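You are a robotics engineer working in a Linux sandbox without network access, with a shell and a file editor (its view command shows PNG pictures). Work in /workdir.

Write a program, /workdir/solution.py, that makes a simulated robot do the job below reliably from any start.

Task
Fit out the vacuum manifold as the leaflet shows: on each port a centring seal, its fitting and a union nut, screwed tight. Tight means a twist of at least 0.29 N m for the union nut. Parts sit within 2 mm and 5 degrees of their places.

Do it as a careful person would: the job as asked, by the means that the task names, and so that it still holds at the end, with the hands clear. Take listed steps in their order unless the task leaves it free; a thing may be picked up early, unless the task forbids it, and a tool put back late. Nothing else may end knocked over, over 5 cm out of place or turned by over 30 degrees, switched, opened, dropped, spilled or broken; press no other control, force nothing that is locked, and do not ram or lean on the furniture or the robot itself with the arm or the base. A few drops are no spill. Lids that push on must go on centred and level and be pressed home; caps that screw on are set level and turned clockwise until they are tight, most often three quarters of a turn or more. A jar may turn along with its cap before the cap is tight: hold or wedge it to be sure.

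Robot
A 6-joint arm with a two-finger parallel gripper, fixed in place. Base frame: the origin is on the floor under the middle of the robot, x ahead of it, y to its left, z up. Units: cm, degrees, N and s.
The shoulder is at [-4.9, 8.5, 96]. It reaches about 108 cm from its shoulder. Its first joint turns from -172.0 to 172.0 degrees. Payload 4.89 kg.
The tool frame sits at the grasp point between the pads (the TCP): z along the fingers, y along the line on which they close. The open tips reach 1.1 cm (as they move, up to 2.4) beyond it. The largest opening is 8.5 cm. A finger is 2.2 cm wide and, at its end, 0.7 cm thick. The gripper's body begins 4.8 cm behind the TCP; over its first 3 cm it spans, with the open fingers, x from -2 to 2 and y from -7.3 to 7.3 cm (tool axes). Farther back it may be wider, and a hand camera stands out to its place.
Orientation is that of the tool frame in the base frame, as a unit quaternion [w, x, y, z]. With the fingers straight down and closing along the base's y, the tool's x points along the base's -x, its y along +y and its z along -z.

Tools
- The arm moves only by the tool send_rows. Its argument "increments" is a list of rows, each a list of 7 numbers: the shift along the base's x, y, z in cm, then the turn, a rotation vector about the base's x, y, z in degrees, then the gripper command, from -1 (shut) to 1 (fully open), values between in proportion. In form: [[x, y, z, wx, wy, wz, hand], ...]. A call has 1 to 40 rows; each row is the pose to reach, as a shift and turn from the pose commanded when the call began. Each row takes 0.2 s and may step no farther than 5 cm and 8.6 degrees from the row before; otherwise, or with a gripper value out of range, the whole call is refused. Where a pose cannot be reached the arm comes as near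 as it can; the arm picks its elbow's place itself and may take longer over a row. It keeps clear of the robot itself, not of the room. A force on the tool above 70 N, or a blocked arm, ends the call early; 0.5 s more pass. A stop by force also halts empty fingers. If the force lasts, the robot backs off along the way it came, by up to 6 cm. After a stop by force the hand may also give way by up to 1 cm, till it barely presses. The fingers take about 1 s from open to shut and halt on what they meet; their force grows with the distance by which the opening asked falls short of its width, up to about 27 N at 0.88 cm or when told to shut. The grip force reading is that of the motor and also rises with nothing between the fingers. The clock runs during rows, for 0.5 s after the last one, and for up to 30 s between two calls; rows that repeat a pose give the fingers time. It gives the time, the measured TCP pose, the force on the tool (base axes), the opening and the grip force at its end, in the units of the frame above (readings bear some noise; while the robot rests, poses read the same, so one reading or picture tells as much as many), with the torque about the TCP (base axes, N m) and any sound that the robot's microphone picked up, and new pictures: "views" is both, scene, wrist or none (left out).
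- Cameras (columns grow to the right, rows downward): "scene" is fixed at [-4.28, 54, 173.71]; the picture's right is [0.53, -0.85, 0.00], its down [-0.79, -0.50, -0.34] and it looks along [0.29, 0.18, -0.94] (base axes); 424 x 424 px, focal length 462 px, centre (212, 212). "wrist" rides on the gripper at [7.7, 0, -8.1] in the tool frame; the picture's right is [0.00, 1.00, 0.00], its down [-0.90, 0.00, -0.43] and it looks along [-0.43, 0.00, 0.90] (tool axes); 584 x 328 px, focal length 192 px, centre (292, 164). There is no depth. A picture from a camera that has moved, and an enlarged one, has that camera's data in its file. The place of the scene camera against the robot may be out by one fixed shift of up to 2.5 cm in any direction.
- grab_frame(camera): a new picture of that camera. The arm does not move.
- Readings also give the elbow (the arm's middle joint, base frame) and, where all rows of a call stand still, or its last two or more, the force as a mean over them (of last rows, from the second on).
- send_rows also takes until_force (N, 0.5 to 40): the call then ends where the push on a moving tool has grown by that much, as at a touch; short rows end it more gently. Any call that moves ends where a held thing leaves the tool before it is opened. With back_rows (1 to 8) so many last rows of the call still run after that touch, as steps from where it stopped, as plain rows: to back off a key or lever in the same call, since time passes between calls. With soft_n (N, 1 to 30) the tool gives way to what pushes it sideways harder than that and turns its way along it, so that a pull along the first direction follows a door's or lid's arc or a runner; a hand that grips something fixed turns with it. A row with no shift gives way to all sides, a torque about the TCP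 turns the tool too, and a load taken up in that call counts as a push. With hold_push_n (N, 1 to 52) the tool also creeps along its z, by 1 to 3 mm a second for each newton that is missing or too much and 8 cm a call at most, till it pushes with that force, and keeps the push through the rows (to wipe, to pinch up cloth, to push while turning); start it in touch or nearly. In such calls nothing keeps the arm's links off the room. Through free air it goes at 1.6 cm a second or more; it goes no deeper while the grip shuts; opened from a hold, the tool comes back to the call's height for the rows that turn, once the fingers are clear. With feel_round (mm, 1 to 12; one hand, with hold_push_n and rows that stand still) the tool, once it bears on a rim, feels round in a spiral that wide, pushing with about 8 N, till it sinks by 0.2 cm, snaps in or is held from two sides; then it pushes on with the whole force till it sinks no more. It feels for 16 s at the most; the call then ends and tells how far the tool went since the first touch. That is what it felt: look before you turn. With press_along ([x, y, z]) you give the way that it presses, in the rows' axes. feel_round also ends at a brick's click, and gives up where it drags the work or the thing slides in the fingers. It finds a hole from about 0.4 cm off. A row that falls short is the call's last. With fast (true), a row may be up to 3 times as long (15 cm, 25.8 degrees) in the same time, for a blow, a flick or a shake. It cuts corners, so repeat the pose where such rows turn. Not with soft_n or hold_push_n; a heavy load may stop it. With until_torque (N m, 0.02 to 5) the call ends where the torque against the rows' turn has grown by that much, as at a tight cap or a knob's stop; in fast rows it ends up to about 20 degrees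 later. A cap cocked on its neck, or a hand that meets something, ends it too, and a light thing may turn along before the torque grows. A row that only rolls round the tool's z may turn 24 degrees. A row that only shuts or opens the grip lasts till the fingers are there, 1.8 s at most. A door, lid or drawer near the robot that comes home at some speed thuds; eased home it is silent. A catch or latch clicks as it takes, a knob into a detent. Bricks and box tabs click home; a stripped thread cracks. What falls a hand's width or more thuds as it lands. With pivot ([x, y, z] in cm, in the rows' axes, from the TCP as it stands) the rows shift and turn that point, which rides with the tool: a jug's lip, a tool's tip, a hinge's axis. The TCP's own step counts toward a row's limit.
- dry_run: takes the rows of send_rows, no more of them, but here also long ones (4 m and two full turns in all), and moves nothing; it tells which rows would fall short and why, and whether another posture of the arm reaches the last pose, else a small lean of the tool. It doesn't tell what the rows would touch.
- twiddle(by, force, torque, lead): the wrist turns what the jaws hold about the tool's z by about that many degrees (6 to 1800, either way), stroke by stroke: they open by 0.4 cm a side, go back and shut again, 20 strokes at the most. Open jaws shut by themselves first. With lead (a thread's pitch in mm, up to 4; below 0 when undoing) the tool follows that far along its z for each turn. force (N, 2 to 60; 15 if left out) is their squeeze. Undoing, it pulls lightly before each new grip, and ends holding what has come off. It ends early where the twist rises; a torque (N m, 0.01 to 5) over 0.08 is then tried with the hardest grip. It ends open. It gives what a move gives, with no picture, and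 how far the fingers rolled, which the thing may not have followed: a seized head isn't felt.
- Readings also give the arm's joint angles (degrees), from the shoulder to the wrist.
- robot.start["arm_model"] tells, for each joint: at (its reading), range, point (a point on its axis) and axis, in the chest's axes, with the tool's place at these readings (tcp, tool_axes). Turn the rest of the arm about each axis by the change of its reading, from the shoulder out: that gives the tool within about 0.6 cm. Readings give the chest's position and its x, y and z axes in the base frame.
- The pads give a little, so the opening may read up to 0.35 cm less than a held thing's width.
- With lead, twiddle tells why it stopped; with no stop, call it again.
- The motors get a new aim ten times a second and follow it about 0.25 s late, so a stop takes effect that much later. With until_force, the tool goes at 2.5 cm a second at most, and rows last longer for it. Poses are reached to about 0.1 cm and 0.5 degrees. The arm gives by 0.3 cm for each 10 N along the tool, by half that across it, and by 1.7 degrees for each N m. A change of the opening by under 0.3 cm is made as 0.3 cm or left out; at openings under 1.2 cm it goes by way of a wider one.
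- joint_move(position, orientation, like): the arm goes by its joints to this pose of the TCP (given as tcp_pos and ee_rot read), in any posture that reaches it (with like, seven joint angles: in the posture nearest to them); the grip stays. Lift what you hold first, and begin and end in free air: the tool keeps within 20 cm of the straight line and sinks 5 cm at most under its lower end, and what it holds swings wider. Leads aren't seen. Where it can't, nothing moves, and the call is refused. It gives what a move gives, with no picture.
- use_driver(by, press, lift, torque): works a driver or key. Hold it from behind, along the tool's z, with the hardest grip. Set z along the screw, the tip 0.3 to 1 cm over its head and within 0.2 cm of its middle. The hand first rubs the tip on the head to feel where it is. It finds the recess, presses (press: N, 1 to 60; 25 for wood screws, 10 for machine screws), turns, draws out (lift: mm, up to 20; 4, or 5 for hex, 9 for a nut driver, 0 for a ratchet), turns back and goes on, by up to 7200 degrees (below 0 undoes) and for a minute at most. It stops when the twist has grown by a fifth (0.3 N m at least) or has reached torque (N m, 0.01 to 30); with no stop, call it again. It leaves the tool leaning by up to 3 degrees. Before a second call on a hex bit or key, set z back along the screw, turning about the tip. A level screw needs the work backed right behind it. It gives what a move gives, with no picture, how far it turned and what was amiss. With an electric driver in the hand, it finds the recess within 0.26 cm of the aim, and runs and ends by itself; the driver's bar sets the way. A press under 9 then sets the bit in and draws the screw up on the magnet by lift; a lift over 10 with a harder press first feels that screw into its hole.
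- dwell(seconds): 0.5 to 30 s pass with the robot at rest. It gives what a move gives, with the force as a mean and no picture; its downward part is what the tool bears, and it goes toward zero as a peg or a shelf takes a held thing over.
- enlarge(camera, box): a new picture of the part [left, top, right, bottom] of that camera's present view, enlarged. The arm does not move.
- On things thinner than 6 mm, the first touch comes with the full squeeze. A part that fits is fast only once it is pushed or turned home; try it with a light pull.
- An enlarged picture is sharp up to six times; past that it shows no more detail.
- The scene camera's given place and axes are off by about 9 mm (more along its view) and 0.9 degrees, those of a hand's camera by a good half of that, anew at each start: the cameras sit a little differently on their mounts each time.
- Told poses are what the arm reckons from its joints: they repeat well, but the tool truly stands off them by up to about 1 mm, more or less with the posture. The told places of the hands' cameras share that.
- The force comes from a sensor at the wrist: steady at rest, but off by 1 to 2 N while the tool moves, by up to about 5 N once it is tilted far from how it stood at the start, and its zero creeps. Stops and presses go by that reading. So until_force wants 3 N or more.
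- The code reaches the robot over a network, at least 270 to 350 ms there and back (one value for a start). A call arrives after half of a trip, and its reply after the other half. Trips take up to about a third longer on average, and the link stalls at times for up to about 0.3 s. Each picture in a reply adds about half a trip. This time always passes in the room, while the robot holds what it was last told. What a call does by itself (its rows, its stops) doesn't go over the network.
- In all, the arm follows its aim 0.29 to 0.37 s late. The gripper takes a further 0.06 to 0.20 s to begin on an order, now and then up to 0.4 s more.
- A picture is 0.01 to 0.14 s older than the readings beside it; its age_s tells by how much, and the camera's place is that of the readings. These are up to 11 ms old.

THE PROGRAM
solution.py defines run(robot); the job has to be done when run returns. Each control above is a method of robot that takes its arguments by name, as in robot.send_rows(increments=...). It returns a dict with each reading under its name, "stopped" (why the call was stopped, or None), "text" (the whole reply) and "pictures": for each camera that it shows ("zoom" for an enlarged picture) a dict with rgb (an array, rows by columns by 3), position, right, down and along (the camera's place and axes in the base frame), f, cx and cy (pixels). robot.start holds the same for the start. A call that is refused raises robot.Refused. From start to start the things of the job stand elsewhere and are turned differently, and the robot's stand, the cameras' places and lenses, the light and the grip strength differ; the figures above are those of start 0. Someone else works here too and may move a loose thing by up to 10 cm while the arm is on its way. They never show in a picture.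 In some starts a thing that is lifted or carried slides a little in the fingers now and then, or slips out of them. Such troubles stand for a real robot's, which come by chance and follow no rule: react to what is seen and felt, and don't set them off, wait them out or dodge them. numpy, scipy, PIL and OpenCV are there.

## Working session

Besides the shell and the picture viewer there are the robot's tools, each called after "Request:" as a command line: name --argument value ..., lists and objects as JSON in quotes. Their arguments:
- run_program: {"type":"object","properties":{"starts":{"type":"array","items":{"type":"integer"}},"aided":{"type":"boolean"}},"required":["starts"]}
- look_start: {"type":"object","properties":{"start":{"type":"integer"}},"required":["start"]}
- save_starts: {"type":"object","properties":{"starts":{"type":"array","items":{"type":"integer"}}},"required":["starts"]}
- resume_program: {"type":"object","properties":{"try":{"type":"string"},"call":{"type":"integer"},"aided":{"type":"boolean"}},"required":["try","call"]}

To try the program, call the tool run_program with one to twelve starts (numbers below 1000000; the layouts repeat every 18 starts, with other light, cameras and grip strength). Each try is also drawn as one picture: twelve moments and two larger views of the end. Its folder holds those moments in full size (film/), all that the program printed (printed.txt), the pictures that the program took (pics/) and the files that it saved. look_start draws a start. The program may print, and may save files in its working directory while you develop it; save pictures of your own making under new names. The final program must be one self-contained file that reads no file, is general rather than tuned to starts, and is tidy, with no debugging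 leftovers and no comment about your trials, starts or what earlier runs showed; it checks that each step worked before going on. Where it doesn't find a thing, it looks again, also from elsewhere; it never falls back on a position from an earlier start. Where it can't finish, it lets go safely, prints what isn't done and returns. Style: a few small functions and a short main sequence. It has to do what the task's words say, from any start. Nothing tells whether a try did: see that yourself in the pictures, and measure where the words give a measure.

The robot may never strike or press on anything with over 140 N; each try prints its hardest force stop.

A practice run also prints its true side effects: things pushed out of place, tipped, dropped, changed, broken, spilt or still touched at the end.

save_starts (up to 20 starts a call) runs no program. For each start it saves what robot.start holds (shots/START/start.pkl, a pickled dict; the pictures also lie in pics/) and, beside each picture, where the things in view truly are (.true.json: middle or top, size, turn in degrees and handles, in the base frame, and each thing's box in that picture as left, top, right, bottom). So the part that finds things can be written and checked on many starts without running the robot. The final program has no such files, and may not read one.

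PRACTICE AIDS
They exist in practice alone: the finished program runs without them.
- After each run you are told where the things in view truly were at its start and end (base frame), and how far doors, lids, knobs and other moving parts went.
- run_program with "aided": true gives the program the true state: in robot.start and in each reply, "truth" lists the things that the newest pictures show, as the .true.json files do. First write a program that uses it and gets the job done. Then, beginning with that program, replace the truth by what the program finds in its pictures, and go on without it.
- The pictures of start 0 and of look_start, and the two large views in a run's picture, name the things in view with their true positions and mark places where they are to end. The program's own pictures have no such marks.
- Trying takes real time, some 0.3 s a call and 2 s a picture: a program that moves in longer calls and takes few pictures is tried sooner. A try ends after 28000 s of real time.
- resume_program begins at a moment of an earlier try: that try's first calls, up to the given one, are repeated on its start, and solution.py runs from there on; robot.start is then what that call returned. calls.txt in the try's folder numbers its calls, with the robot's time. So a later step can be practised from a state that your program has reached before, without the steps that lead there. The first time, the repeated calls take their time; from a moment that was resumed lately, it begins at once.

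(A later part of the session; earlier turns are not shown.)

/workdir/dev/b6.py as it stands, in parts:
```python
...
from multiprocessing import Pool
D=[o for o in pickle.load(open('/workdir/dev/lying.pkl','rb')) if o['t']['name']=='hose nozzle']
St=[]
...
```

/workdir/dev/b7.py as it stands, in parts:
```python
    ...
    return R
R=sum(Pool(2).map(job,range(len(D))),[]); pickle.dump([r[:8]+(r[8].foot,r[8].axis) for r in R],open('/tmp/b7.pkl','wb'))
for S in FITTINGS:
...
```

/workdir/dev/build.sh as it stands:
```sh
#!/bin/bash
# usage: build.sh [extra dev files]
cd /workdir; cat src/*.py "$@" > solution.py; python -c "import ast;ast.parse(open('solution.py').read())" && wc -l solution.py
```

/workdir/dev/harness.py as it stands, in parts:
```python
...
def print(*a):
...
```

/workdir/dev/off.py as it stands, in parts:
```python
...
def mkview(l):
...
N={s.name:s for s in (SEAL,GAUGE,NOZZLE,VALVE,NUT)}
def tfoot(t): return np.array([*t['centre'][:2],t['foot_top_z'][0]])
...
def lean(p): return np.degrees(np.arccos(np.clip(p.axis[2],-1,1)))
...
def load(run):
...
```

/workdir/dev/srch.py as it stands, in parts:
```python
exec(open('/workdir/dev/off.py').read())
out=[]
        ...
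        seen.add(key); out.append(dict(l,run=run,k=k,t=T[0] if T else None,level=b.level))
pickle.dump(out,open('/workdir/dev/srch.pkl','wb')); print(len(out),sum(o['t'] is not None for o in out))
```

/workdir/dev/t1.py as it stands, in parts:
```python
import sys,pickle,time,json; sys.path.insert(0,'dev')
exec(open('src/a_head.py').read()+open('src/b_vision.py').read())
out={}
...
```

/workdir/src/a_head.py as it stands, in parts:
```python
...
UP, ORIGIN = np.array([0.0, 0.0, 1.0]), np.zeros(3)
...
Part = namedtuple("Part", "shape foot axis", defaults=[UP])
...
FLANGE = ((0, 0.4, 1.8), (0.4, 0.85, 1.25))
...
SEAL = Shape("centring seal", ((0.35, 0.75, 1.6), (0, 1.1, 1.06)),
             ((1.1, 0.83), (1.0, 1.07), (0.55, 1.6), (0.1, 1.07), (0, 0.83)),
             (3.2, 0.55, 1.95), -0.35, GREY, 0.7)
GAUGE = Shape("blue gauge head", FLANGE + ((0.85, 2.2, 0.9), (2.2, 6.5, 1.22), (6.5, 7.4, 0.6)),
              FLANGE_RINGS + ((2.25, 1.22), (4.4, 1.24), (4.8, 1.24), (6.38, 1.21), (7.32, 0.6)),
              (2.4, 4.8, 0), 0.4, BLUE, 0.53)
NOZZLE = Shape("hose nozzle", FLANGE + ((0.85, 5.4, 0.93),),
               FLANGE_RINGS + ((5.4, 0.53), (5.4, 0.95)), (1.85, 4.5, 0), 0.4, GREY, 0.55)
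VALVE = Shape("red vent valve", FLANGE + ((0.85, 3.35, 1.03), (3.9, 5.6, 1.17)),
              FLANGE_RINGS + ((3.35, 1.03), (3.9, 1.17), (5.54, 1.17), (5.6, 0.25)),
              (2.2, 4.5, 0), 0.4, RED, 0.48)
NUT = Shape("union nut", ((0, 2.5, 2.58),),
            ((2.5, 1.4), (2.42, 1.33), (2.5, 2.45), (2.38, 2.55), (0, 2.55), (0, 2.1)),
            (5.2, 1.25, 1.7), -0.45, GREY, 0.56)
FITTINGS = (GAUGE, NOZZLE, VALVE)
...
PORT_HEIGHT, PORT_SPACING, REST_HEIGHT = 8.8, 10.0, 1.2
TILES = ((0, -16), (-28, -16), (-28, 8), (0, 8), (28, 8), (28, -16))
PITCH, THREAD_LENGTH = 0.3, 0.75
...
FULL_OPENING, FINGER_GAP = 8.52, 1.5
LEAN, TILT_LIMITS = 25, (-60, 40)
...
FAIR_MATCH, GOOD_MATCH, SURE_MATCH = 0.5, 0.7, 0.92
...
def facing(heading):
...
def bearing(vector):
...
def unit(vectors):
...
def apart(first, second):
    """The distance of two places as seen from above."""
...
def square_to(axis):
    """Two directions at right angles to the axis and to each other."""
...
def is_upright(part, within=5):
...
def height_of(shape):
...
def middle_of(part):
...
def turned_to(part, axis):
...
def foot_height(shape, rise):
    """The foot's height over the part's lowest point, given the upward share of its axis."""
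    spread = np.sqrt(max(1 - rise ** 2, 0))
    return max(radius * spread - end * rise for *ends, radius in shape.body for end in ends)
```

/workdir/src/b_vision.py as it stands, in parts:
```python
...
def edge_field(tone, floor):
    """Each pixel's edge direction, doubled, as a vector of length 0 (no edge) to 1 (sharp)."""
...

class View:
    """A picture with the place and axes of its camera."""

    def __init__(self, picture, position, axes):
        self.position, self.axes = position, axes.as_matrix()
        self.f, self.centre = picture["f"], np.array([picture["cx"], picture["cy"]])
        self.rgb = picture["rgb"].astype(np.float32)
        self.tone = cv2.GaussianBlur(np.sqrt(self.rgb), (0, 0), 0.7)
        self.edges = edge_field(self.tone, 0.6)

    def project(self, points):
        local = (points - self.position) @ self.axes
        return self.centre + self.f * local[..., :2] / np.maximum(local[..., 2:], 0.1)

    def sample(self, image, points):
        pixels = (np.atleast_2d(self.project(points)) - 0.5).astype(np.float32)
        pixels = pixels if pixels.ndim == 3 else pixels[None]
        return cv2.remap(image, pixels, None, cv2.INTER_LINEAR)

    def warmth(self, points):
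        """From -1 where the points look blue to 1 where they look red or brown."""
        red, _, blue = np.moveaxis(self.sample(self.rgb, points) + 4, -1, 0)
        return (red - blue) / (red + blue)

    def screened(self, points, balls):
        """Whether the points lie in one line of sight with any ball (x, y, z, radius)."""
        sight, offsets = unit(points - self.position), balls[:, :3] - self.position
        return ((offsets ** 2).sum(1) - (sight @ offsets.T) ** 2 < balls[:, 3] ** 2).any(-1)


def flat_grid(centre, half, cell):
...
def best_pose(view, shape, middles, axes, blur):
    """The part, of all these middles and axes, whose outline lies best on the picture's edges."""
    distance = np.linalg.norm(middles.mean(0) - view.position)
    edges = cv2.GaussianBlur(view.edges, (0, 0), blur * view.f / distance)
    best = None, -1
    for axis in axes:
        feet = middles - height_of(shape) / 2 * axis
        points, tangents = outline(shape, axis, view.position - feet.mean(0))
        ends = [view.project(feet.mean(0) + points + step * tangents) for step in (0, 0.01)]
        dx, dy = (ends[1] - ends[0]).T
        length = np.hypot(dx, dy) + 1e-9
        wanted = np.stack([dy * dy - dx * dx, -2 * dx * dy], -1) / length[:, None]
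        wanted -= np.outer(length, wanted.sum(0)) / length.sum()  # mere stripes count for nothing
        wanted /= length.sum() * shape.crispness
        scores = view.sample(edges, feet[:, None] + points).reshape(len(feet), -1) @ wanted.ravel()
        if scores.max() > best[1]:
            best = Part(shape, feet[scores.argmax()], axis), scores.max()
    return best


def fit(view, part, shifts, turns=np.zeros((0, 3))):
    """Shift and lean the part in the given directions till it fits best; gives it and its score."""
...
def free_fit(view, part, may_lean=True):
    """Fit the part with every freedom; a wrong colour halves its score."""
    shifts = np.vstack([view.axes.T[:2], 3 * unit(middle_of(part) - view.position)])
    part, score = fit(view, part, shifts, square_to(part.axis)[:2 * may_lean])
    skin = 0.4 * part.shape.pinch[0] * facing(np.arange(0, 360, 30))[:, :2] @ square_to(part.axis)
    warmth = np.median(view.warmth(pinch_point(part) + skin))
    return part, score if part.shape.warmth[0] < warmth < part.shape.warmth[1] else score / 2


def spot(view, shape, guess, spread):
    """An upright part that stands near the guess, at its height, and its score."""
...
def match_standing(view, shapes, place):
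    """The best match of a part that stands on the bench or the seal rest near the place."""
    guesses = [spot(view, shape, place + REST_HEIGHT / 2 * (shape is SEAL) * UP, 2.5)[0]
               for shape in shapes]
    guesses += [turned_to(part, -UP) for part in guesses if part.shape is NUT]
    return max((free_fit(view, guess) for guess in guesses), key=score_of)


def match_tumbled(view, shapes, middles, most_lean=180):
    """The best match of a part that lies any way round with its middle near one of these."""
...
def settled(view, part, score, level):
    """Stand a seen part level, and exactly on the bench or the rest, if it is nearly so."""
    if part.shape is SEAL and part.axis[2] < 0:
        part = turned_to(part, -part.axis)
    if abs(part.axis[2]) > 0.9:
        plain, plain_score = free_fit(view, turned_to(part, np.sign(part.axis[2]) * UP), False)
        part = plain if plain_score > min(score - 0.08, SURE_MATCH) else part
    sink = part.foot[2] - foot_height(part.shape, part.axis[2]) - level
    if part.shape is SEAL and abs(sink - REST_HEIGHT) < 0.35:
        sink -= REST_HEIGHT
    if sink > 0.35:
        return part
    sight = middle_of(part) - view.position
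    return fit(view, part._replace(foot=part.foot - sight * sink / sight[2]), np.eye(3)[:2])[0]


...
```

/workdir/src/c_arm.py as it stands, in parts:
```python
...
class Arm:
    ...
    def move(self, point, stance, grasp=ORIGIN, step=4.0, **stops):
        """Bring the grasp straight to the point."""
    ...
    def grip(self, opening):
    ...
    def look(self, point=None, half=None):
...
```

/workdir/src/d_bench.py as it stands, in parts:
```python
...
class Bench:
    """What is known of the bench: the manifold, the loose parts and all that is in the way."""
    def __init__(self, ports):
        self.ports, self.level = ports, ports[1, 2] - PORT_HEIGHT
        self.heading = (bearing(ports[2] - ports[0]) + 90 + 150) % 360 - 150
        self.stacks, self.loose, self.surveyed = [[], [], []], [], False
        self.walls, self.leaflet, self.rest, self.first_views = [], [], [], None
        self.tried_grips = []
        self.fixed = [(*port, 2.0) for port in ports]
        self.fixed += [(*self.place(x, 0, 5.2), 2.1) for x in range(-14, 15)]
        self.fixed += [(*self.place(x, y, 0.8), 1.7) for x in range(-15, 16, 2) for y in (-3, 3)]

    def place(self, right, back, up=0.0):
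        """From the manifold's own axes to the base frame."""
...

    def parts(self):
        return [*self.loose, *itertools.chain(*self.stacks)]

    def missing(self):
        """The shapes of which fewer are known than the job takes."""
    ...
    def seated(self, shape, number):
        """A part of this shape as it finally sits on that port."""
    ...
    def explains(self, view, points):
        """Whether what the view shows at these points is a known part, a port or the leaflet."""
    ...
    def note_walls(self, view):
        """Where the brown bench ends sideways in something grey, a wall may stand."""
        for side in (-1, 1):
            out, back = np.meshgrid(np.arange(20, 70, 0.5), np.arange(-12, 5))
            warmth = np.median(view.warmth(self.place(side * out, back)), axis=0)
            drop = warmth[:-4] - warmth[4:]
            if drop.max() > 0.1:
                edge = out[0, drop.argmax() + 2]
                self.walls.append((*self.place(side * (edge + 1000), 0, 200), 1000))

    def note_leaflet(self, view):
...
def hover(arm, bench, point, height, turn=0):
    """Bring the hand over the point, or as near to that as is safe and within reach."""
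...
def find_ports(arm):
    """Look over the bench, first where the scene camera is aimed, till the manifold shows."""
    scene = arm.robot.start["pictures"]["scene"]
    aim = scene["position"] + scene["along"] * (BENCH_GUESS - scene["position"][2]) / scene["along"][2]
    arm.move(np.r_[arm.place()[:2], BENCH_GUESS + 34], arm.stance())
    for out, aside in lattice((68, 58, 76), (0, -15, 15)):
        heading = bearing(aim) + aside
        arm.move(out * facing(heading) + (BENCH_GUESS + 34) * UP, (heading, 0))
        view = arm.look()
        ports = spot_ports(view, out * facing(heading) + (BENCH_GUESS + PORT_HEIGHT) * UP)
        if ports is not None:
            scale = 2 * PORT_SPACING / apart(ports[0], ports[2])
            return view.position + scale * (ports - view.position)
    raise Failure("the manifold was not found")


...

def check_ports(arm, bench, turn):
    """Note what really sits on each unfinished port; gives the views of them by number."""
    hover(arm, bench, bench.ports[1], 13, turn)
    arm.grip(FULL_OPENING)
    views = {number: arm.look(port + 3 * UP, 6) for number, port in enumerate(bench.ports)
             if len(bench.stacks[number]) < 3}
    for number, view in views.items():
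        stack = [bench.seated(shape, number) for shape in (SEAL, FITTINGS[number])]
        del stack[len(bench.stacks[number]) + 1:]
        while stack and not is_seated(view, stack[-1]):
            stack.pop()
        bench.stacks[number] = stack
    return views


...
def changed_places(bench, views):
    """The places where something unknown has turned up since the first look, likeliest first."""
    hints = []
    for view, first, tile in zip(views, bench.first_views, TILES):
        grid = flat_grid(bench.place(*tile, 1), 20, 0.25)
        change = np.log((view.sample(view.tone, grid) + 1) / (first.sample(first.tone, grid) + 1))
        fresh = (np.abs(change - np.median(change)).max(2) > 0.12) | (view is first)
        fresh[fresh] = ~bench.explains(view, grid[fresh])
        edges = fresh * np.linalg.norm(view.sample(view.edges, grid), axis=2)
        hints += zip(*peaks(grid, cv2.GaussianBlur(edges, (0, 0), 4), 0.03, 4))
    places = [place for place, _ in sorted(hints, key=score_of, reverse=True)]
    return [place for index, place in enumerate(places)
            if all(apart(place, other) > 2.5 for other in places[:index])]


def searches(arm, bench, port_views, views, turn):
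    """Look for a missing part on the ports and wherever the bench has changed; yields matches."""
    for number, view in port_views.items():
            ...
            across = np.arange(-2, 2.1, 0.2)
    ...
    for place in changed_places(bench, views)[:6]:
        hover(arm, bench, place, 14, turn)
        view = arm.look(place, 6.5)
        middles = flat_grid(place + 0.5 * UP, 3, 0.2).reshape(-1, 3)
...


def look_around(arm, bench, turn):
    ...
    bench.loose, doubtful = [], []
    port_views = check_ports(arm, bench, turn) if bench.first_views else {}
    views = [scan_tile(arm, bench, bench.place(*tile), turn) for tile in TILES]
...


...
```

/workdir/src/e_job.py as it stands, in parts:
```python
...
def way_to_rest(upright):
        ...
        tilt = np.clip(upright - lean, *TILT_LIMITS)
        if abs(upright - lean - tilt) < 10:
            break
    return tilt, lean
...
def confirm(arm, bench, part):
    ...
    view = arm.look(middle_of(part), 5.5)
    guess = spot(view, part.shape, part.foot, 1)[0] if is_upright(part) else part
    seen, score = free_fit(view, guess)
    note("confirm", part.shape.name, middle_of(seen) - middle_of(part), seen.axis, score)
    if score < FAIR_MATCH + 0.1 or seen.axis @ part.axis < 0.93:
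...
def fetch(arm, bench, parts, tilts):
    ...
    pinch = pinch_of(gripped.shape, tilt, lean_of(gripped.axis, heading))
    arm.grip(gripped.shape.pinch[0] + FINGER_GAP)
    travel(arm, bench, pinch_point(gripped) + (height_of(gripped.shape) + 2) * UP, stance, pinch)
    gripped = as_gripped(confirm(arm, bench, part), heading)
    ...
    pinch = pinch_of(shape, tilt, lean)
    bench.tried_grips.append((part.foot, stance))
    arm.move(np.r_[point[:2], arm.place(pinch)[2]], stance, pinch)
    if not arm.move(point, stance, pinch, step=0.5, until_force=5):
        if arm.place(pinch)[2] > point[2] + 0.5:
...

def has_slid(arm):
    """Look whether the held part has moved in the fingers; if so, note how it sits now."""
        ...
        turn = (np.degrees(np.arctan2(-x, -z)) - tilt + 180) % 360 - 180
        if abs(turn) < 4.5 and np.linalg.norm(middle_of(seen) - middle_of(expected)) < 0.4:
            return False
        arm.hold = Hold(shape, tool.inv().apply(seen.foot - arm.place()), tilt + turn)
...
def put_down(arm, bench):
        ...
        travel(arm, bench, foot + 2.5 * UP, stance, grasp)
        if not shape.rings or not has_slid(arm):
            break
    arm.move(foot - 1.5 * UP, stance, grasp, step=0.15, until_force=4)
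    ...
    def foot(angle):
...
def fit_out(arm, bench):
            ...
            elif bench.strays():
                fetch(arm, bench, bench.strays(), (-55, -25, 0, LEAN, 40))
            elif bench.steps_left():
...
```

View /tmp/v/a.png

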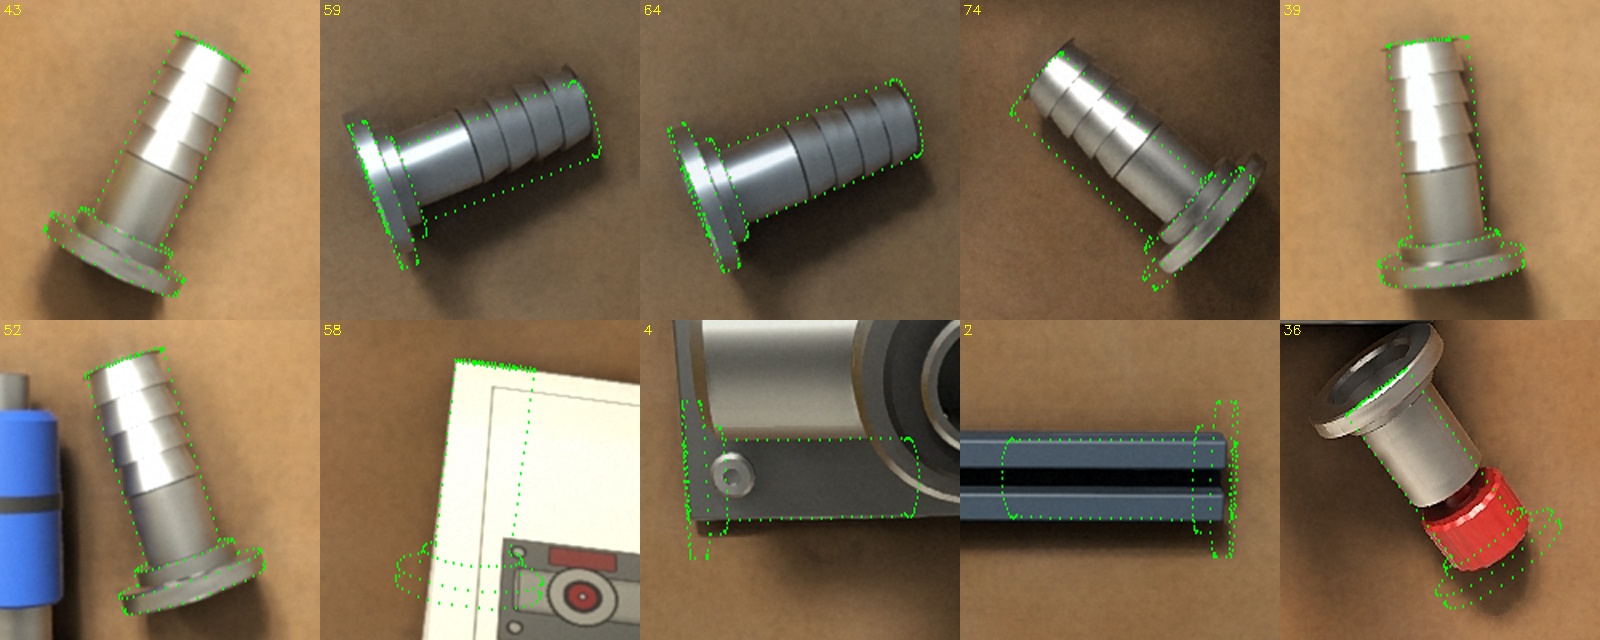

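```bash
cd /workdir && cat > dev/b8.py <<'EOF'
exec(open('/workdir/dev/off.py').read())
from multiprocessing import Pool
D=pickle.load(open('/workdir/dev/srch.pkl','rb')); R0=pickle.load(open('/tmp/b7.pkl','rb'))
T=[r[7] for r in R0 if r[0]=='hose nozzle' and r[1]]; F=[r[7] for r in sorted([r for r in R0 if r[0]=='hose nozzle' and not r[1] and D[r[7]]['t'] is None],key=lambda r:-r[2])[:10]]
def lie(S): return min(np.arange(-0.25,0.01,0.01),key=lambda r: foot_height(S,r)+r*height_of(S)/2)
def edges(v,lum,gain,floor):
    t=cv2.GaussianBlur(v.rgb,(0,0),1.0)+4; w=(t[...,0]-t[...,2])/(t[...,0]+t[...,2])
    return edge_field(np.dstack([lum*v.tone,gain*w]),floor)
shank=NOZZLE._replace(body=FLANGE+((0.85,5.4,0.85),))
def job(a):
    S,lum,gain,floor=a; out=[]
    for i in T+F:
        o=D[i]; v=mkview(o); v.edges=edges(v,lum,gain,floor)
        r=lie(S); axes=np.sqrt(1-r*r)*facing(np.arange(0,360,8))+r*UP
        M=flat_grid(np.r_[o['point'][:2],o['level']+foot_height(S,r)+r*height_of(S)/2],3,0.2).reshape(-1,3)
        G=[best_pose(v,S,M,a,0.12)[0] for a in np.array_split(axes,3)]
        p,s=max((fit(v,g,np.eye(3)[:2],np.cross(UP,g.axis)[None]) for g in G),key=score_of)
        out.append((s,apart(middle_of(p),np.array(o['t']['centre'])) if i in T else 0))
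    out=np.array(out); n=len(T)
    return f"{S.body[-1][2]} {lum} {gain} {floor}: true {np.sort(out[:n,0])[:5]} err {np.sort(out[:n,1])[-4:]} false {np.sort(out[n:,0])[-3:]}"
print('\n'.join(Pool(2).map(job,[(NOZZLE,1,0,.6),(NOZZLE,1,20,.6),(NOZZLE,1,40,.6),(shank,1,20,.6),(shank,1,40,.6),(shank,1,0,.2),(shank,1,20,.2),(shank,0.3,40,.4)])))
EOF
time python dev/b8.py
```

```text
0.93 1 0 0.6: true [0.44 0.46 0.47 0.58 0.58] err [0.47 0.48 1.89 1.91] false [0.58 0.58 0.58]
0.93 1 20 0.6: true [0.51 0.6  0.65 0.65 0.66] err [0.23 0.39 0.44 0.48] false [0.63 0.65 0.67]
0.93 1 40 0.6: true [0.57 0.66 0.67 0.7  0.71] err [0.24 0.24 0.4  0.47] false [0.68 0.71 0.72]
0.85 1 20 0.6: true [0.53 0.65 0.66 0.67 0.7 ] err [0.11 0.12 0.26 0.39] false [0.57 0.57 0.6 ]
0.85 1 40 0.6: true [0.56 0.7  0.74 0.78 0.81] err [0.09 0.11 0.12 0.26] false [0.52 0.61 0.62]
0.85 1 0 0.2: true [0.62 0.63 0.73 0.76 0.84] err [0.26 0.39 1.7  1.79] false [0.65 0.67 0.69]
0.85 1 20 0.2: true [0.74 0.84 0.88 0.92 0.93] err [0.1  0.12 0.25 0.39] false [0.66 0.69 0.73]
0.85 0.3 40 0.4: true [0.55 0.61 0.72 0.74 0.76] err [0.09 0.09 0.09 0.11] false [0.56 0.61 0.63]
real	0m41.629s
user	1m12.055s
sys	0m7.643s
```

```bash
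cd /workdir && cat > dev/mkreg.py <<'EOF'
exec(open('/workdir/dev/off.py').read())
import collections; rng=np.random.default_rng(0); C=collections.defaultdict(list)
for run in sorted(glob.glob('/workdir/runs/019_*')+glob.glob('/workdir/runs/02[0-9]_*')):
    run=run.split('/')[-1]; d=load(run); b=Bench(d['extra']['ports']); per=collections.defaultdict(list)
    for k,l in enumerate(d['log']):
        if l['point'] is None or l['half']>7: continue
        near=[t for t in l['truth'] if t['name'] in N and apart(np.array(t['centre']),l['point'])<2]
        def add(key,S,foot,true): per[key].append(dict(picture=l['picture'],tcp=l['tcp'],camera=l['camera'],shape=S.name,foot=foot,true=true,run=run,k=k))
        up=[t for t in near if t['tilt']<3]
        if l['tag'] in('confirm','scan_tile') and len(up)==1 and up[0]['centre'][2]<80: add((l['tag'],up[0]['name']),N[up[0]['name']],tfoot(up[0]),True)
        if l['tag']=='has_slid':
            for t in up:
                if t['name']==l['hold'][0]: add(('held',t['name']),N[t['name']],tfoot(t),True)
        if l['tag'] in('mount','check_ports'):
            n=int(apart(b.ports,l['point']).argmin()); names=[t['name'] for t in up if t['centre'][2]>80]
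            if NUT.name in names: add(('seated',NUT.name),NUT,b.seated(NUT,n).foot,True)
            elif FITTINGS[n].name in names:
                add(('seated',FITTINGS[n].name),FITTINGS[n],b.seated(FITTINGS[n],n).foot,True); add(('not seated',NUT.name),NUT,b.seated(NUT,n).foot,False)
            else:
                add(('not seated',FITTINGS[n].name),FITTINGS[n],b.seated(FITTINGS[n],n).foot,False)
                add((('not seated','seated')[SEAL.name in names],SEAL.name),SEAL,b.seated(SEAL,n).foot,SEAL.name in names)
    for key,v in per.items(): C[key]+=[v[i] for i in rng.permutation(len(v))[:2]]
pickle.dump(dict(C),open('/workdir/dev/reg.pkl','wb')); print(sum(map(len,C.values())))
EOF
python dev/mkreg.py; cat > dev/b9.py <<'EOF'
exec(open('/workdir/dev/off.py').read())
from multiprocessing import Pool
C=pickle.load(open('/workdir/dev/reg.pkl','rb'))
def edges(v,gain,floor):
    t=cv2.GaussianBlur(v.rgb,(0,0),1.0)+4; w=(t[...,0]-t[...,2])/(t[...,0]+t[...,2])
    return edge_field(np.dstack([v.tone,gain*w]),floor)
V=[(0,.6,.93),(20,.25,.85),(30,.4,.85)]
def job(key):
    s=f"{key[0]:10} {key[1][-6:]:6} {len(C[key]):2}"
    for gain,floor,r in V:
        A=[]
        for o in C[key]:
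            S=N[o['shape']]
            if S is NOZZLE: S=S._replace(body=FLANGE+((0.85,5.4,r),))
            v=mkview(o); v.edges=edges(v,gain,floor); p,sc=free_fit(v,Part(S,o['foot'])); A.append((sc,apart(p.foot,o['foot']),abs(p.foot[2]-o['foot'][2]),lean(p)))
        A=np.array(A); s+=(f" | {A[:,0].min():.2f} {np.median(A[:,0]):.2f} e {np.percentile(A[:,1],90):.2f} {np.percentile(A[:,2],90):.2f} {np.percentile(A[:,3],90):.1f}" if o['true'] else f" | max {A[:,0].max():.2f}".ljust(28))
    return s
print('\n'.join(Pool(2).map(job,sorted(C))))
EOF
time python dev/b9.py
```

```text
459
confirm    e head 15 | 1.09 1.13 e 0.14 0.27 1.4 | 1.47 1.51 e 0.14 0.36 1.5 | 1.43 1.47 e 0.15 0.37 1.5
confirm    g seal 24 | 0.09 1.05 e 0.15 0.09 2.1 | 0.14 1.23 e 0.15 0.12 2.5 | 0.13 1.18 e 0.17 0.14 2.9
confirm    nozzle 12 | 1.01 1.10 e 0.15 0.16 1.2 | 1.36 1.39 e 0.15 0.33 1.2 | 1.31 1.34 e 0.14 0.29 1.4
confirm     valve 13 | 1.14 1.17 e 0.21 0.18 2.1 | 1.52 1.57 e 0.20 0.18 2.4 | 1.47 1.52 e 0.21 0.15 2.4
confirm    on nut 16 | 0.98 1.10 e 0.14 0.10 1.7 | 1.23 1.39 e 0.16 0.13 2.0 | 1.16 1.32 e 0.17 0.12 1.9
held       e head 22 | 0.86 0.96 e 0.14 0.13 0.9 | 1.21 1.28 e 0.17 0.11 1.4 | 1.16 1.24 e 0.15 0.11 1.4
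held       g seal 24 | 0.87 0.94 e 0.16 0.15 2.7 | 1.02 1.10 e 0.17 0.15 3.1 | 0.93 1.03 e 0.19 0.15 3.1
held       nozzle 18 | 0.91 1.02 e 0.27 0.16 1.1 | 1.14 1.18 e 0.19 0.11 1.6 | 1.09 1.11 e 0.19 0.14 1.6
held        valve 16 | 0.96 1.05 e 0.27 0.20 1.3 | 1.32 1.40 e 0.33 0.18 2.0 | 1.28 1.36 e 0.32 0.17 1.9
held       on nut 16 | 0.63 0.81 e 0.13 0.12 1.2 | 0.78 1.02 e 0.13 0.12 1.5 | 0.74 0.95 e 0.12 0.11 1.4
not seated e head 19 | max 0.16                  | max 0.21                  | max 0.19                 
not seated g seal 12 | max 1.14                  | max 1.26                  | max 1.20                 
not seated nozzle 21 | max 0.50                  | max 0.96                  | max 0.87                 
not seated  valve 22 | max 0.24                  | max 0.31                  | max 0.28                 
not seated on nut 22 | max 0.51                  | max 0.66                  | max 0.62                 
scan_tile  e head 17 | 1.02 1.13 e 0.12 0.24 0.7 | 1.45 1.50 e 0.14 0.29 0.7 | 1.39 1.46 e 0.15 0.33 1.1
scan_tile  g seal 24 | 0.91 1.04 e 0.17 0.18 2.0 | 1.04 1.22 e 0.24 0.39 2.1 | 0.97 1.18 e 0.24 0.39 2.2
scan_tile  nozzle 19 | 1.00 1.10 e 0.20 0.31 1.1 | 1.32 1.37 e 0.24 0.40 1.4 | 1.27 1.31 e 0.26 0.40 1.0
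scan_tile   valve 22 | 1.07 1.17 e 0.19 0.20 1.5 | 1.46 1.54 e 0.25 0.27 1.5 | 1.40 1.50 e 0.27 0.35 1.5
scan_tile  on nut 24 | 0.74 1.10 e 0.68 0.51 12.9 | 0.87 1.38 e 0.59 0.48 11.6 | 0.81 1.31 e 0.58 0.52 10.7
seated     e head 19 | 0.35 1.10 e 0.12 0.19 1.4 | 0.46 1.45 e 0.13 0.20 1.4 | 0.44 1.40 e 0.12 0.21 1.5
seated     g seal 24 | 1.05 1.09 e 0.06 0.06 1.5 | 1.21 1.24 e 0.08 0.07 1.7 | 1.13 1.17 e 0.07 0.08 1.6
seated     nozzle 14 | 0.98 1.08 e 0.17 0.15 1.4 | 1.21 1.28 e 0.17 0.20 1.3 | 1.14 1.21 e 0.14 0.21 1.3
seated      valve  9 | 1.17 1.18 e 0.24 0.18 1.5 | 1.50 1.52 e 0.24 0.19 2.0 | 1.44 1.46 e 0.25 0.17 1.9
seated     on nut 15 | 0.68 0.78 e 0.10 0.08 1.9 | 0.87 0.95 e 0.11 0.12 1.8 | 0.80 0.89 e 0.11 0.11 2.0
real	1m38.386s
user	3m10.065s
sys	0m4.155s
```

```bash
cd /workdir && cp -r src dev/src_v2 && python - <<'EOF'
def edit(p,*pairs):
    s=open(p).read()
    for a,b in pairs:
        assert s.count(a)==1,(p,a)
        s=s.replace(a,b)
    open(p,'w').write(s)
edit('src/a_head.py',
('FLANGE + ((0.85, 5.4, 0.93),),','FLANGE + ((0.85, 5.35, 0.85), (5.35, 5.4, 0.93)),'),
('''    return max(radius * spread - end * rise for *ends, radius in shape.body for end in ends)
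''','''    return max(radius * spread - end * rise for *ends, radius in shape.body for end in ends)


def laid_down(part):
    """The part turned as it lies on its side on a flat top."""
    rise = min(np.arange(-0.25, 0.005, 0.01),
               key=lambda rise: foot_height(part.shape, rise) + rise * height_of(part.shape) / 2)
    return turned_to(part, np.sqrt(1 - rise ** 2) * facing(bearing(part.axis)) + rise * UP)
'''))
edit('src/b_vision.py',
('''    def project(self, points):''','''    def heed_colour(self):
        """Let faint and coloured edges count too: the flanks of a fallen part mirror the bench."""
        red, _, blue = np.moveaxis(cv2.GaussianBlur(self.rgb, (0, 0), 1) + 4, -1, 0)
        self.edges = 0.9 * edge_field(np.dstack([self.tone, 25 * (red - blue) / (red + blue)]), 0.25)
        return self

    def project(self, points):'''),
('''    skin = 0.4 * part.shape.pinch[0] * facing(np.arange(0, 360, 30))[:, :2] @ square_to(part.axis)
''','''    skin = 0.4 * part.shape.pinch[0] * facing(np.arange(0, 360, 30))[:, :2] @ square_to(part.axis)
    skin += np.outer(np.tile((-0.1, 0, 0.1), 4), part.shape.pinch[1] * part.axis)
'''),
('''    return max((free_fit(view, guess) for guess in guesses), key=score_of)


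def settled''','''    matches = [free_fit(view, guess) for guess in guesses]
    return max(((part, 0 if is_end_on(view, part) else score) for part, score in matches), key=score_of)


def is_end_on(view, part):
    """Whether a fitting points at the camera, so that any ring would pass for it."""
    return part.shape in FITTINGS and abs(part.axis @ unit(part.foot - view.position)) > 0.95


def height_over(part, level):
    return part.foot[2] - foot_height(part.shape, part.axis[2]) - level


def lowered(view, part, level):
    """The part moved along the line of sight till it rests at this level, and its score."""
    sight, yaw = middle_of(part) - view.position, np.cross(UP, part.axis)[None]
    part = part._replace(foot=part.foot - sight * height_over(part, level) / sight[2])
    return fit(view, part, np.eye(3)[:2], yaw[:int(abs(part.axis[2]) < 0.5)])


def settled'''),
('''    """Stand a seen part level, and exactly on the bench or the rest, if it is nearly so."""''',
 '''    """Let a seen part stand or lie exactly on the bench or the rest, if it nearly does so."""'''),
('''        part = plain if plain_score > min(score - 0.08, SURE_MATCH) else part
    sink = part.foot[2] - foot_height(part.shape, part.axis[2]) - level
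    if part.shape is SEAL and abs(sink - REST_HEIGHT) < 0.35:
        sink -= REST_HEIGHT
    if sink > 0.35:
        return part
    sight = middle_of(part) - view.position
    return fit(view, part._replace(foot=part.foot - sight * sink / sight[2]), np.eye(3)[:2])[0]
''','''        part = plain if plain_score > min(score - 0.08, SURE_MATCH) else part
    elif abs(part.axis[2]) < 0.45:
        plain, plain_score = lowered(view, laid_down(part), level)
        part = plain if plain_score > score - 0.15 else part
    if part.shape is SEAL and abs(height_over(part, level) - REST_HEIGHT) < 0.35:
        level += REST_HEIGHT
    return part if height_over(part, level) > 0.35 else lowered(view, part, level)[0]
'''))
edit('src/d_bench.py',
('''        self.tried_grips = []
''','''        self.ends, self.tried_grips = [-70, 70], []
'''),
('''        """Where the brown bench ends sideways in something grey, a wall may stand."""
        for side in (-1, 1):
            out, back = np.meshgrid(np.arange(20, 70, 0.5), np.arange(-12, 5))
            warmth = np.median(view.warmth(self.place(side * out, back)), axis=0)
            drop = warmth[:-4] - warmth[4:]
            if drop.max() > 0.1:
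                edge = out[0, drop.argmax() + 2]
                self.walls.append((*self.place(side * (edge + 1000), 0, 200), 1000))
''','''        """Find the bench's ends: a grey wall may stand right at one, furniture a little beyond."""
        for index, side in enumerate((-1, 1)):
            out, back = np.meshgrid(np.arange(20, 70, 0.5), np.arange(-12, 5))
            warmth = np.median(view.warmth(self.place(side * out, back)), axis=0)
            drop = warmth[:-4] - warmth[4:]
            for step in np.flatnonzero(np.abs(drop) > 0.1)[:1]:
                self.ends[index] = side * out[0, step + 4]
                wall = out[0, step + 4] + (0 if drop[step] > 0 else FURNITURE_GAP)
                self.walls.append((*self.place(side * (wall + 1000), 0, 200), 1000))
'''),
('''    def parts(self):''','''    def spans(self, points):
        right = (points - self.ports[1]) @ facing(self.heading - 90)
        return (self.ends[0] + 1 < right) & (right < self.ends[1] - 1)

    def parts(self):'''),
('''def check_ports(arm, bench, turn):''','''def check_ports(arm, bench):'''),
('''    hover(arm, bench, bench.ports[1], 13, turn)''','''    hover(arm, bench, bench.ports[1], 13)'''),
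('''check_ports(arm, bench, turn) if''','''check_ports(arm, bench) if'''),
('''        fresh[fresh] = ~bench.explains(view, grid[fresh])''','''        fresh[fresh] = bench.spans(grid[fresh]) & ~bench.explains(view, grid[fresh])'''),
('''        hover(arm, bench, place, 14, turn)
        view = arm.look(place, 6.5)''','''        hover(arm, bench, place, 20, turn)
        view = arm.look(place, 6.5).heed_colour()'''),
)
edit('src/a_head.py',('''TILES = (''','''FURNITURE_GAP = 8.0
TILES = ('''))
edit('src/e_job.py',
('abs(upright - lean - tilt) < 10','abs(upright - lean - tilt) < 15'),
('''    guess = spot(view, part.shape, part.foot, 1)[0] if is_upright(part) else part
    seen, score = free_fit(view, guess)
''','''    if is_upright(part):
        seen, score = free_fit(view, spot(view, part.shape, part.foot, 1)[0])
    else:
        seen, score = free_fit(view.heed_colour(), part)
'''),
('''    arm.grip(gripped.shape.pinch[0] + FINGER_GAP)
''','''    bench.tried_grips.append((part.foot, stance))
    arm.grip(gripped.shape.pinch[0] + FINGER_GAP)
'''),
('''    bench.tried_grips.append((part.foot, stance))
    arm.move(np.r_''','''    arm.move(np.r_'''),
('def has_slid(arm):','def has_slid(arm, most_turn=4.5, most_shift=0.25):'),
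('''        if abs(turn) < 4.5 and np.linalg.norm(middle_of(seen) - middle_of(expected)) < 0.4:
''','''        shift, sight = middle_of(seen) - middle_of(expected), unit(middle_of(seen) - view.position)
        shift -= 0.65 * (shift @ sight) * sight  # a picture tells little of depth
        if abs(turn) < most_turn and np.linalg.norm(shift) < most_shift:
'''),
('not has_slid(arm):\n            break','not has_slid(arm, 13, 0.8):\n            break'),
('(-55, -25, 0, LEAN, 40)','(-55, -25, 0, 40)'),
)
EOF
cat > dev/b10.py <<'EOF'
exec(open('/workdir/dev/off.py').read())
from multiprocessing import Pool
D=pickle.load(open('/workdir/dev/srch.pkl','rb'))
def job(i):
    o=D[i]; v=mkview(o).heed_colour(); R=[]
    for S in (NOZZLE,)+((N[o['t']['name']],) if o['t'] and o['t']['name']!=NOZZLE.name else ((VALVE,GAUGE,NUT,SEAL)[i%4],)):
        p,s=match_tumbled(v,[S],flat_grid(o['point']+0.5*UP,3,0.2).reshape(-1,3)); true=o['t'] is not None and o['t']['name']==S.name
        if true: q=settled(v,p,s,o['level']); R.append((S.name,True,s,np.linalg.norm(middle_of(q)-o['t']['centre']),lean(p)-o['t']['tilt'],lean(q)-o['t']['tilt'],i))
        else: R.append((S.name,False,s,lean(p),0,0,i))
    return R
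R=sum(Pool(2).map(job,range(len(D))),[])
for S in N.values():
    print(S.name)
    for r in sorted([r for r in R if r[0]==S.name and r[1]],key=lambda r:r[2]): print('  T',np.array(r[2:6]),r[6])
    print('  F',[(round(float(r[2]),2),round(r[3]),r[6],D[r[6]]['t'] and D[r[6]]['t']['name'][-5:]) for r in sorted([r for r in R if r[0]==S.name and not r[1]],key=lambda r:-r[2])[:7]])
EOF
time python dev/b10.py
```

```text
centring seal
  F [(0.7, 37, 51, None), (0.45, 131, 59, 'ozzle'), (0.42, 144, 63, None), (0.4, 154, 79, None), (0.39, 60, 3, None), (0.39, 33, 39, 'ozzle'), (0.38, 154, 43, 'ozzle')]
blue gauge head
  T [ 0.94  0.06 -1.21 -0.26] 53
  T [ 0.97  0.06 -2.4  -0.26] 49
  T [ 1.    0.1  -0.18 -0.26] 17
  T [ 1.01  0.08 -4.61 -0.26] 13
  T [ 1.01  0.08 -0.71 -0.26] 18
  T [ 1.01  0.06 -0.12 -0.26] 20
  T [ 1.02  0.07 -2.12 -0.26] 69
  T [ 1.03  0.06 -3.79 -0.26] 21
  T [ 1.04  0.08 -0.6  -0.26] 10
  T [ 1.06  0.06  2.25 -0.26] 47
  F [(1.07, 96, 9, None), (0.44, 47, 57, 'ozzle'), (0.41, 145, 61, None), (0.41, 95, 65, None), (0.37, 158, 29, None), (0.26, 90, 73, None), (0.24, 149, 1, None)]
hose nozzle
  T [ 0.68  0.25 -7.58 -0.29] 43
  T [  0.69   1.36 -29.85 -29.85] 52
  T [ 0.73  0.22 -5.68 -0.21] 59
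  T [  0.75   0.21 -15.16  -0.24] 64
  T [ 0.77  0.38 -7.05 -0.21] 77
  T [ 0.78  0.15 -4.81 -0.24] 39
  T [ 0.82  0.22  3.06 -0.21] 67
  T [ 0.92  0.15  1.96 -0.21] 54
  T [ 0.93  0.14  0.64 -0.21] 57
  T [ 0.96  0.13  1.43 -0.21] 74
  F [(0.91, 172, 38, None), (0.9, 102, 49, ' head'), (0.81, 96, 5, 'valve'), (0.8, 83, 78, None), (0.76, 89, 25, None), (0.76, 82, 3, None), (0.75, 99, 36, 'valve')]
red vent valve
  T [ 0.84  0.13 -1.13 -1.11] 5
  T [ 0.96  0.06  0.24 -1.11] 37
  T [ 1.1   0.09  0.39 -1.11] 36
  T [ 1.12  0.12 -1.36 -1.36] 0
  F [(0.42, 97, 52, 'ozzle'), (0.32, 169, 44, None), (0.31, 84, 12, None), (0.3, 103, 64, 'ozzle'), (0.29, 97, 60, None), (0.28, 96, 40, None), (0.28, 144, 32, None)]
union nut
  F [(0.8, 108, 78, None), (0.73, 77, 38, None), (0.7, 103, 2, None), (0.68, 102, 34, None), (0.66, 104, 58, None), (0.64, 102, 50, None), (0.64, 94, 54, 'ozzle')]
real	7m17.952s
user	12m0.473s
sys	2m13.866s
```

```bash
cd /workdir && cat > dev/ed.py <<'EOF'
def edit(p,*pairs):
    s=open(p).read()
    for a,b in pairs:
        assert s.count(a)==1,(p,a,s.count(a))
        s=s.replace(a,b)
    open(p,'w').write(s)
def redef(p,name,new):
    """replace the top-level def/class called name"""
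    import re
    s=open(p).read(); m=re.search(r'^(def|class) %s\b.*?(?=^\S|\Z)'%name,s,re.S|re.M); assert m,name
    open(p,'w').write(s[:m.start()]+(new.strip('\n')+'\n\n\n' if new else '')+s[m.end():])
EOF
python - <<'EOF'
exec(open('/workdir/dev/ed.py').read())
redef('src/a_head.py','laid_down','''
def lying_axis(shape, heading):
    """The axis of a part that lies on its side on a flat top."""
    rise = min(np.arange(-0.25, 0.005, 0.01),
               key=lambda rise: foot_height(shape, rise) + rise * height_of(shape) / 2)
    return np.sqrt(1 - rise ** 2) * facing(heading) + rise * UP
''')
edit('src/b_vision.py',
('''
    def heed_colour(self):
        """Let faint and coloured edges count too: the flanks of a fallen part mirror the bench."""
        red, _, blue = np.moveaxis(cv2.GaussianBlur(self.rgb, (0, 0), 1) + 4, -1, 0)
        self.edges = 0.9 * edge_field(np.dstack([self.tone, 25 * (red - blue) / (red + blue)]), 0.25)
        return self
''','''        # The flanks of a lying fitting mirror the bench and show mainly by their colour.
        tint = 25 * warmth_of(cv2.GaussianBlur(self.rgb, (0, 0), 1))
        self.faint_edges = edge_field(np.dstack([self.tone, tint]), 0.25)
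'''),
('''        """From -1 where the points look blue to 1 where they look red or brown."""
        red, _, blue = np.moveaxis(self.sample(self.rgb, points) + 4, -1, 0)
        return (red - blue) / (red + blue)
''','''        return warmth_of(self.sample(self.rgb, points))
'''),
('''class View:''','''def warmth_of(rgb):
    """From -1 for blue to 1 for red or brown."""
    return (rgb[..., 0] - rgb[..., 2]) / (rgb[..., 0] + rgb[..., 2] + 8)


class View:'''),
('''    edges = cv2.GaussianBlur(view.edges, (0, 0), blur * view.f / distance)
''','''    edges = view.faint_edges if shape in FITTINGS and abs(axes[0][2]) < 0.5 else view.edges
    edges = cv2.GaussianBlur(edges, (0, 0), blur * view.f / distance)
'''),
('lowered(view, laid_down(part), level)','lowered(view, turned_to(part, lying_axis(part.shape, bearing(part.axis))), level)'),
('''def settled''','''def match_lying(view, shape, place):
    """The best match of a fitting that lies on its side near this place of the bench."""
    axes = lying_axis(shape, np.arange(0, 360, 6))
    middle = place + (foot_height(shape, axes[0, 2]) + axes[0, 2] * height_of(shape) / 2) * UP
    guesses = [best_pose(view, shape, flat_grid(middle, 3, 0.2).reshape(-1, 3), sector, 0.12)[0]
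               for sector in np.array_split(axes, 4)]
    return max((by_colour(view, *lowered(view, guess, place[2])) for guess in guesses), key=score_of)


def settled'''))
redef('src/b_vision.py','free_fit','''
def by_colour(view, part, score):
    """Halve the score of a match that has the wrong colour."""
    skin = 0.4 * part.shape.pinch[0] * facing(np.arange(0, 360, 30))[:, :2] @ square_to(part.axis)
    skin += np.outer(np.tile((0.9, 1, 1.1), 4), part.shape.pinch[1] * part.axis)
    coldest, warmest = part.shape.warmth
    return part, score if coldest < np.median(view.warmth(part.foot + skin)) < warmest else score / 2


def free_fit(view, part, may_lean=True):
    """Fit the part with every freedom."""
    shifts = np.vstack([view.axes.T[:2], 3 * unit(middle_of(part) - view.position)])
    return by_colour(view, *fit(view, part, shifts, square_to(part.axis)[:2 * may_lean]))
''')
edit('src/d_bench.py',
('''        view = arm.look(place, 6.5).heed_colour()
        middles = flat_grid(place + 0.5 * UP, 3, 0.2).reshape(-1, 3)
        yield view, *match_tumbled(view, bench.missing(), middles)
''','''        view = arm.look(place, 6.5)
        for shape in bench.missing():
            if shape in FITTINGS:
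                yield view, *match_lying(view, shape, place - UP)
            else:
                yield view, *match_tumbled(view, [shape], flat_grid(place + 0.5 * UP, 3, 0.2).reshape(-1, 3))
'''))
edit('src/e_job.py',
('''    if is_upright(part):
        seen, score = free_fit(view, spot(view, part.shape, part.foot, 1)[0])
    else:
        seen, score = free_fit(view.heed_colour(), part)
''','''    guess = spot(view, part.shape, part.foot, 1)[0] if is_upright(part) else part
    seen, score = free_fit(view, guess)
'''))
EOF
cat > dev/b10.py <<'EOF'
exec(open('/workdir/dev/off.py').read())
from multiprocessing import Pool
D=pickle.load(open('/workdir/dev/srch.pkl','rb'))
def job(i):
    o=D[i]; v=mkview(o); R=[]
    for S in {NOZZLE,N[o['t']['name']] if o['t'] else NOZZLE}-{SEAL}:
        p,s=match_lying(v,S,np.r_[o['point'][:2],o['level']]); true=o['t'] is not None and o['t']['name']==S.name
        if true: f,fs=free_fit(v,p); q=settled(v,f,fs,o['level']); R.append((S.name,True,s,np.linalg.norm(middle_of(q)-o['t']['centre']),fs,lean(f)-o['t']['tilt'],lean(q)-o['t']['tilt'],i))
        else: R.append((S.name,False,s,lean(p),0,0,0,i))
    return R
R=sum(Pool(2).map(job,range(len(D))),[])
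for S in FITTINGS:
    print(S.name)
    for r in sorted([r for r in R if r[0]==S.name and r[1]],key=lambda r:r[2])[:10 if S is NOZZLE else 4]: print('  T',np.array(r[2:7]),r[7])
    print('  F',[(round(float(r[2]),2),r[7],D[r[7]]['t'] and D[r[7]]['t']['name'][-5:]) for r in sorted([r for r in R if r[0]==S.name and not r[1]],key=lambda r:-r[2])[:10]])
EOF
time python dev/b10.py
```

```text
blue gauge head
  T [ 1.02  0.07  1.04 -1.16 -0.26] 53
  T [ 1.05  0.05  1.07 -1.94 -0.26] 49
  T [ 1.1   0.06  1.12  0.03 -0.26] 20
  T [ 1.11  0.06  1.15 -1.26 -0.26] 21
  F []
hose nozzle
  T [ 0.43  3.3   0.49 -6.38 -0.22] 52
  T [ 0.77  0.16  0.76 -7.58 -0.22] 43
  T [ 0.81  0.15  0.86 -4.65 -0.23] 39
  T [ 0.83  0.21  0.91  1.5  -0.21] 67
  T [ 0.89  0.13  0.95  2.32 -0.21] 77
  T [ 0.9   0.21  0.92 -1.62 -0.21] 64
  T [ 0.9   0.22  0.9  -0.22 -0.21] 59
  T [ 1.01  0.15  1.02  2.07 -0.21] 54
  T [ 1.02  0.15  1.04  1.01 -0.21] 57
  T [ 1.04  0.13  1.07  1.55 -0.21] 74
  F [(0.74, 37, 'valve'), (0.72, 78, None), (0.65, 17, ' head'), (0.63, 12, None), (0.63, 58, None), (0.63, 0, 'valve'), (0.63, 25, None), (0.62, 36, 'valve'), (0.62, 4, None), (0.61, 18, ' head')]
red vent valve
  T [0.92 0.11 1.2  3.03 3.03] 0
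  T [ 0.93  0.13  0.94 -1.17 -1.11] 5
  T [ 1.04  0.07  1.06 -0.04 -1.11] 37
  T [ 1.21  0.09  1.22  0.26 -1.11] 36
  F []
real	0m38.467s
user	1m11.976s
sys	0m1.536s
```

```bash
cd /workdir && echo "MOST_STEPS = 28" >> dev/drop.py && dev/build.sh dev/harness.py dev/drop.py && python - <<'EOF'
exec(open('/workdir/dev/off.py').read())
for run in ('020_start44','020_start50','020_start46'):
    d=load(run); b=Bench(d['extra']['ports']); b.note_walls(mkview([l for l in d['log'] if l['tag']=='study_bench'][0])); print(b.ends,[round(float((np.array(w[:3])-b.ports[1])@facing(b.heading-90))) for w in b.walls])
EOF
```

```text
1298 solution.py
[np.float64(-47.5), np.float64(41.5)] [-1048, 1050]
[np.float64(-47.5), np.float64(42.0)] [-1048, 1050]
[np.float64(-48.0), np.float64(41.0)] [-1048, 1049]
```

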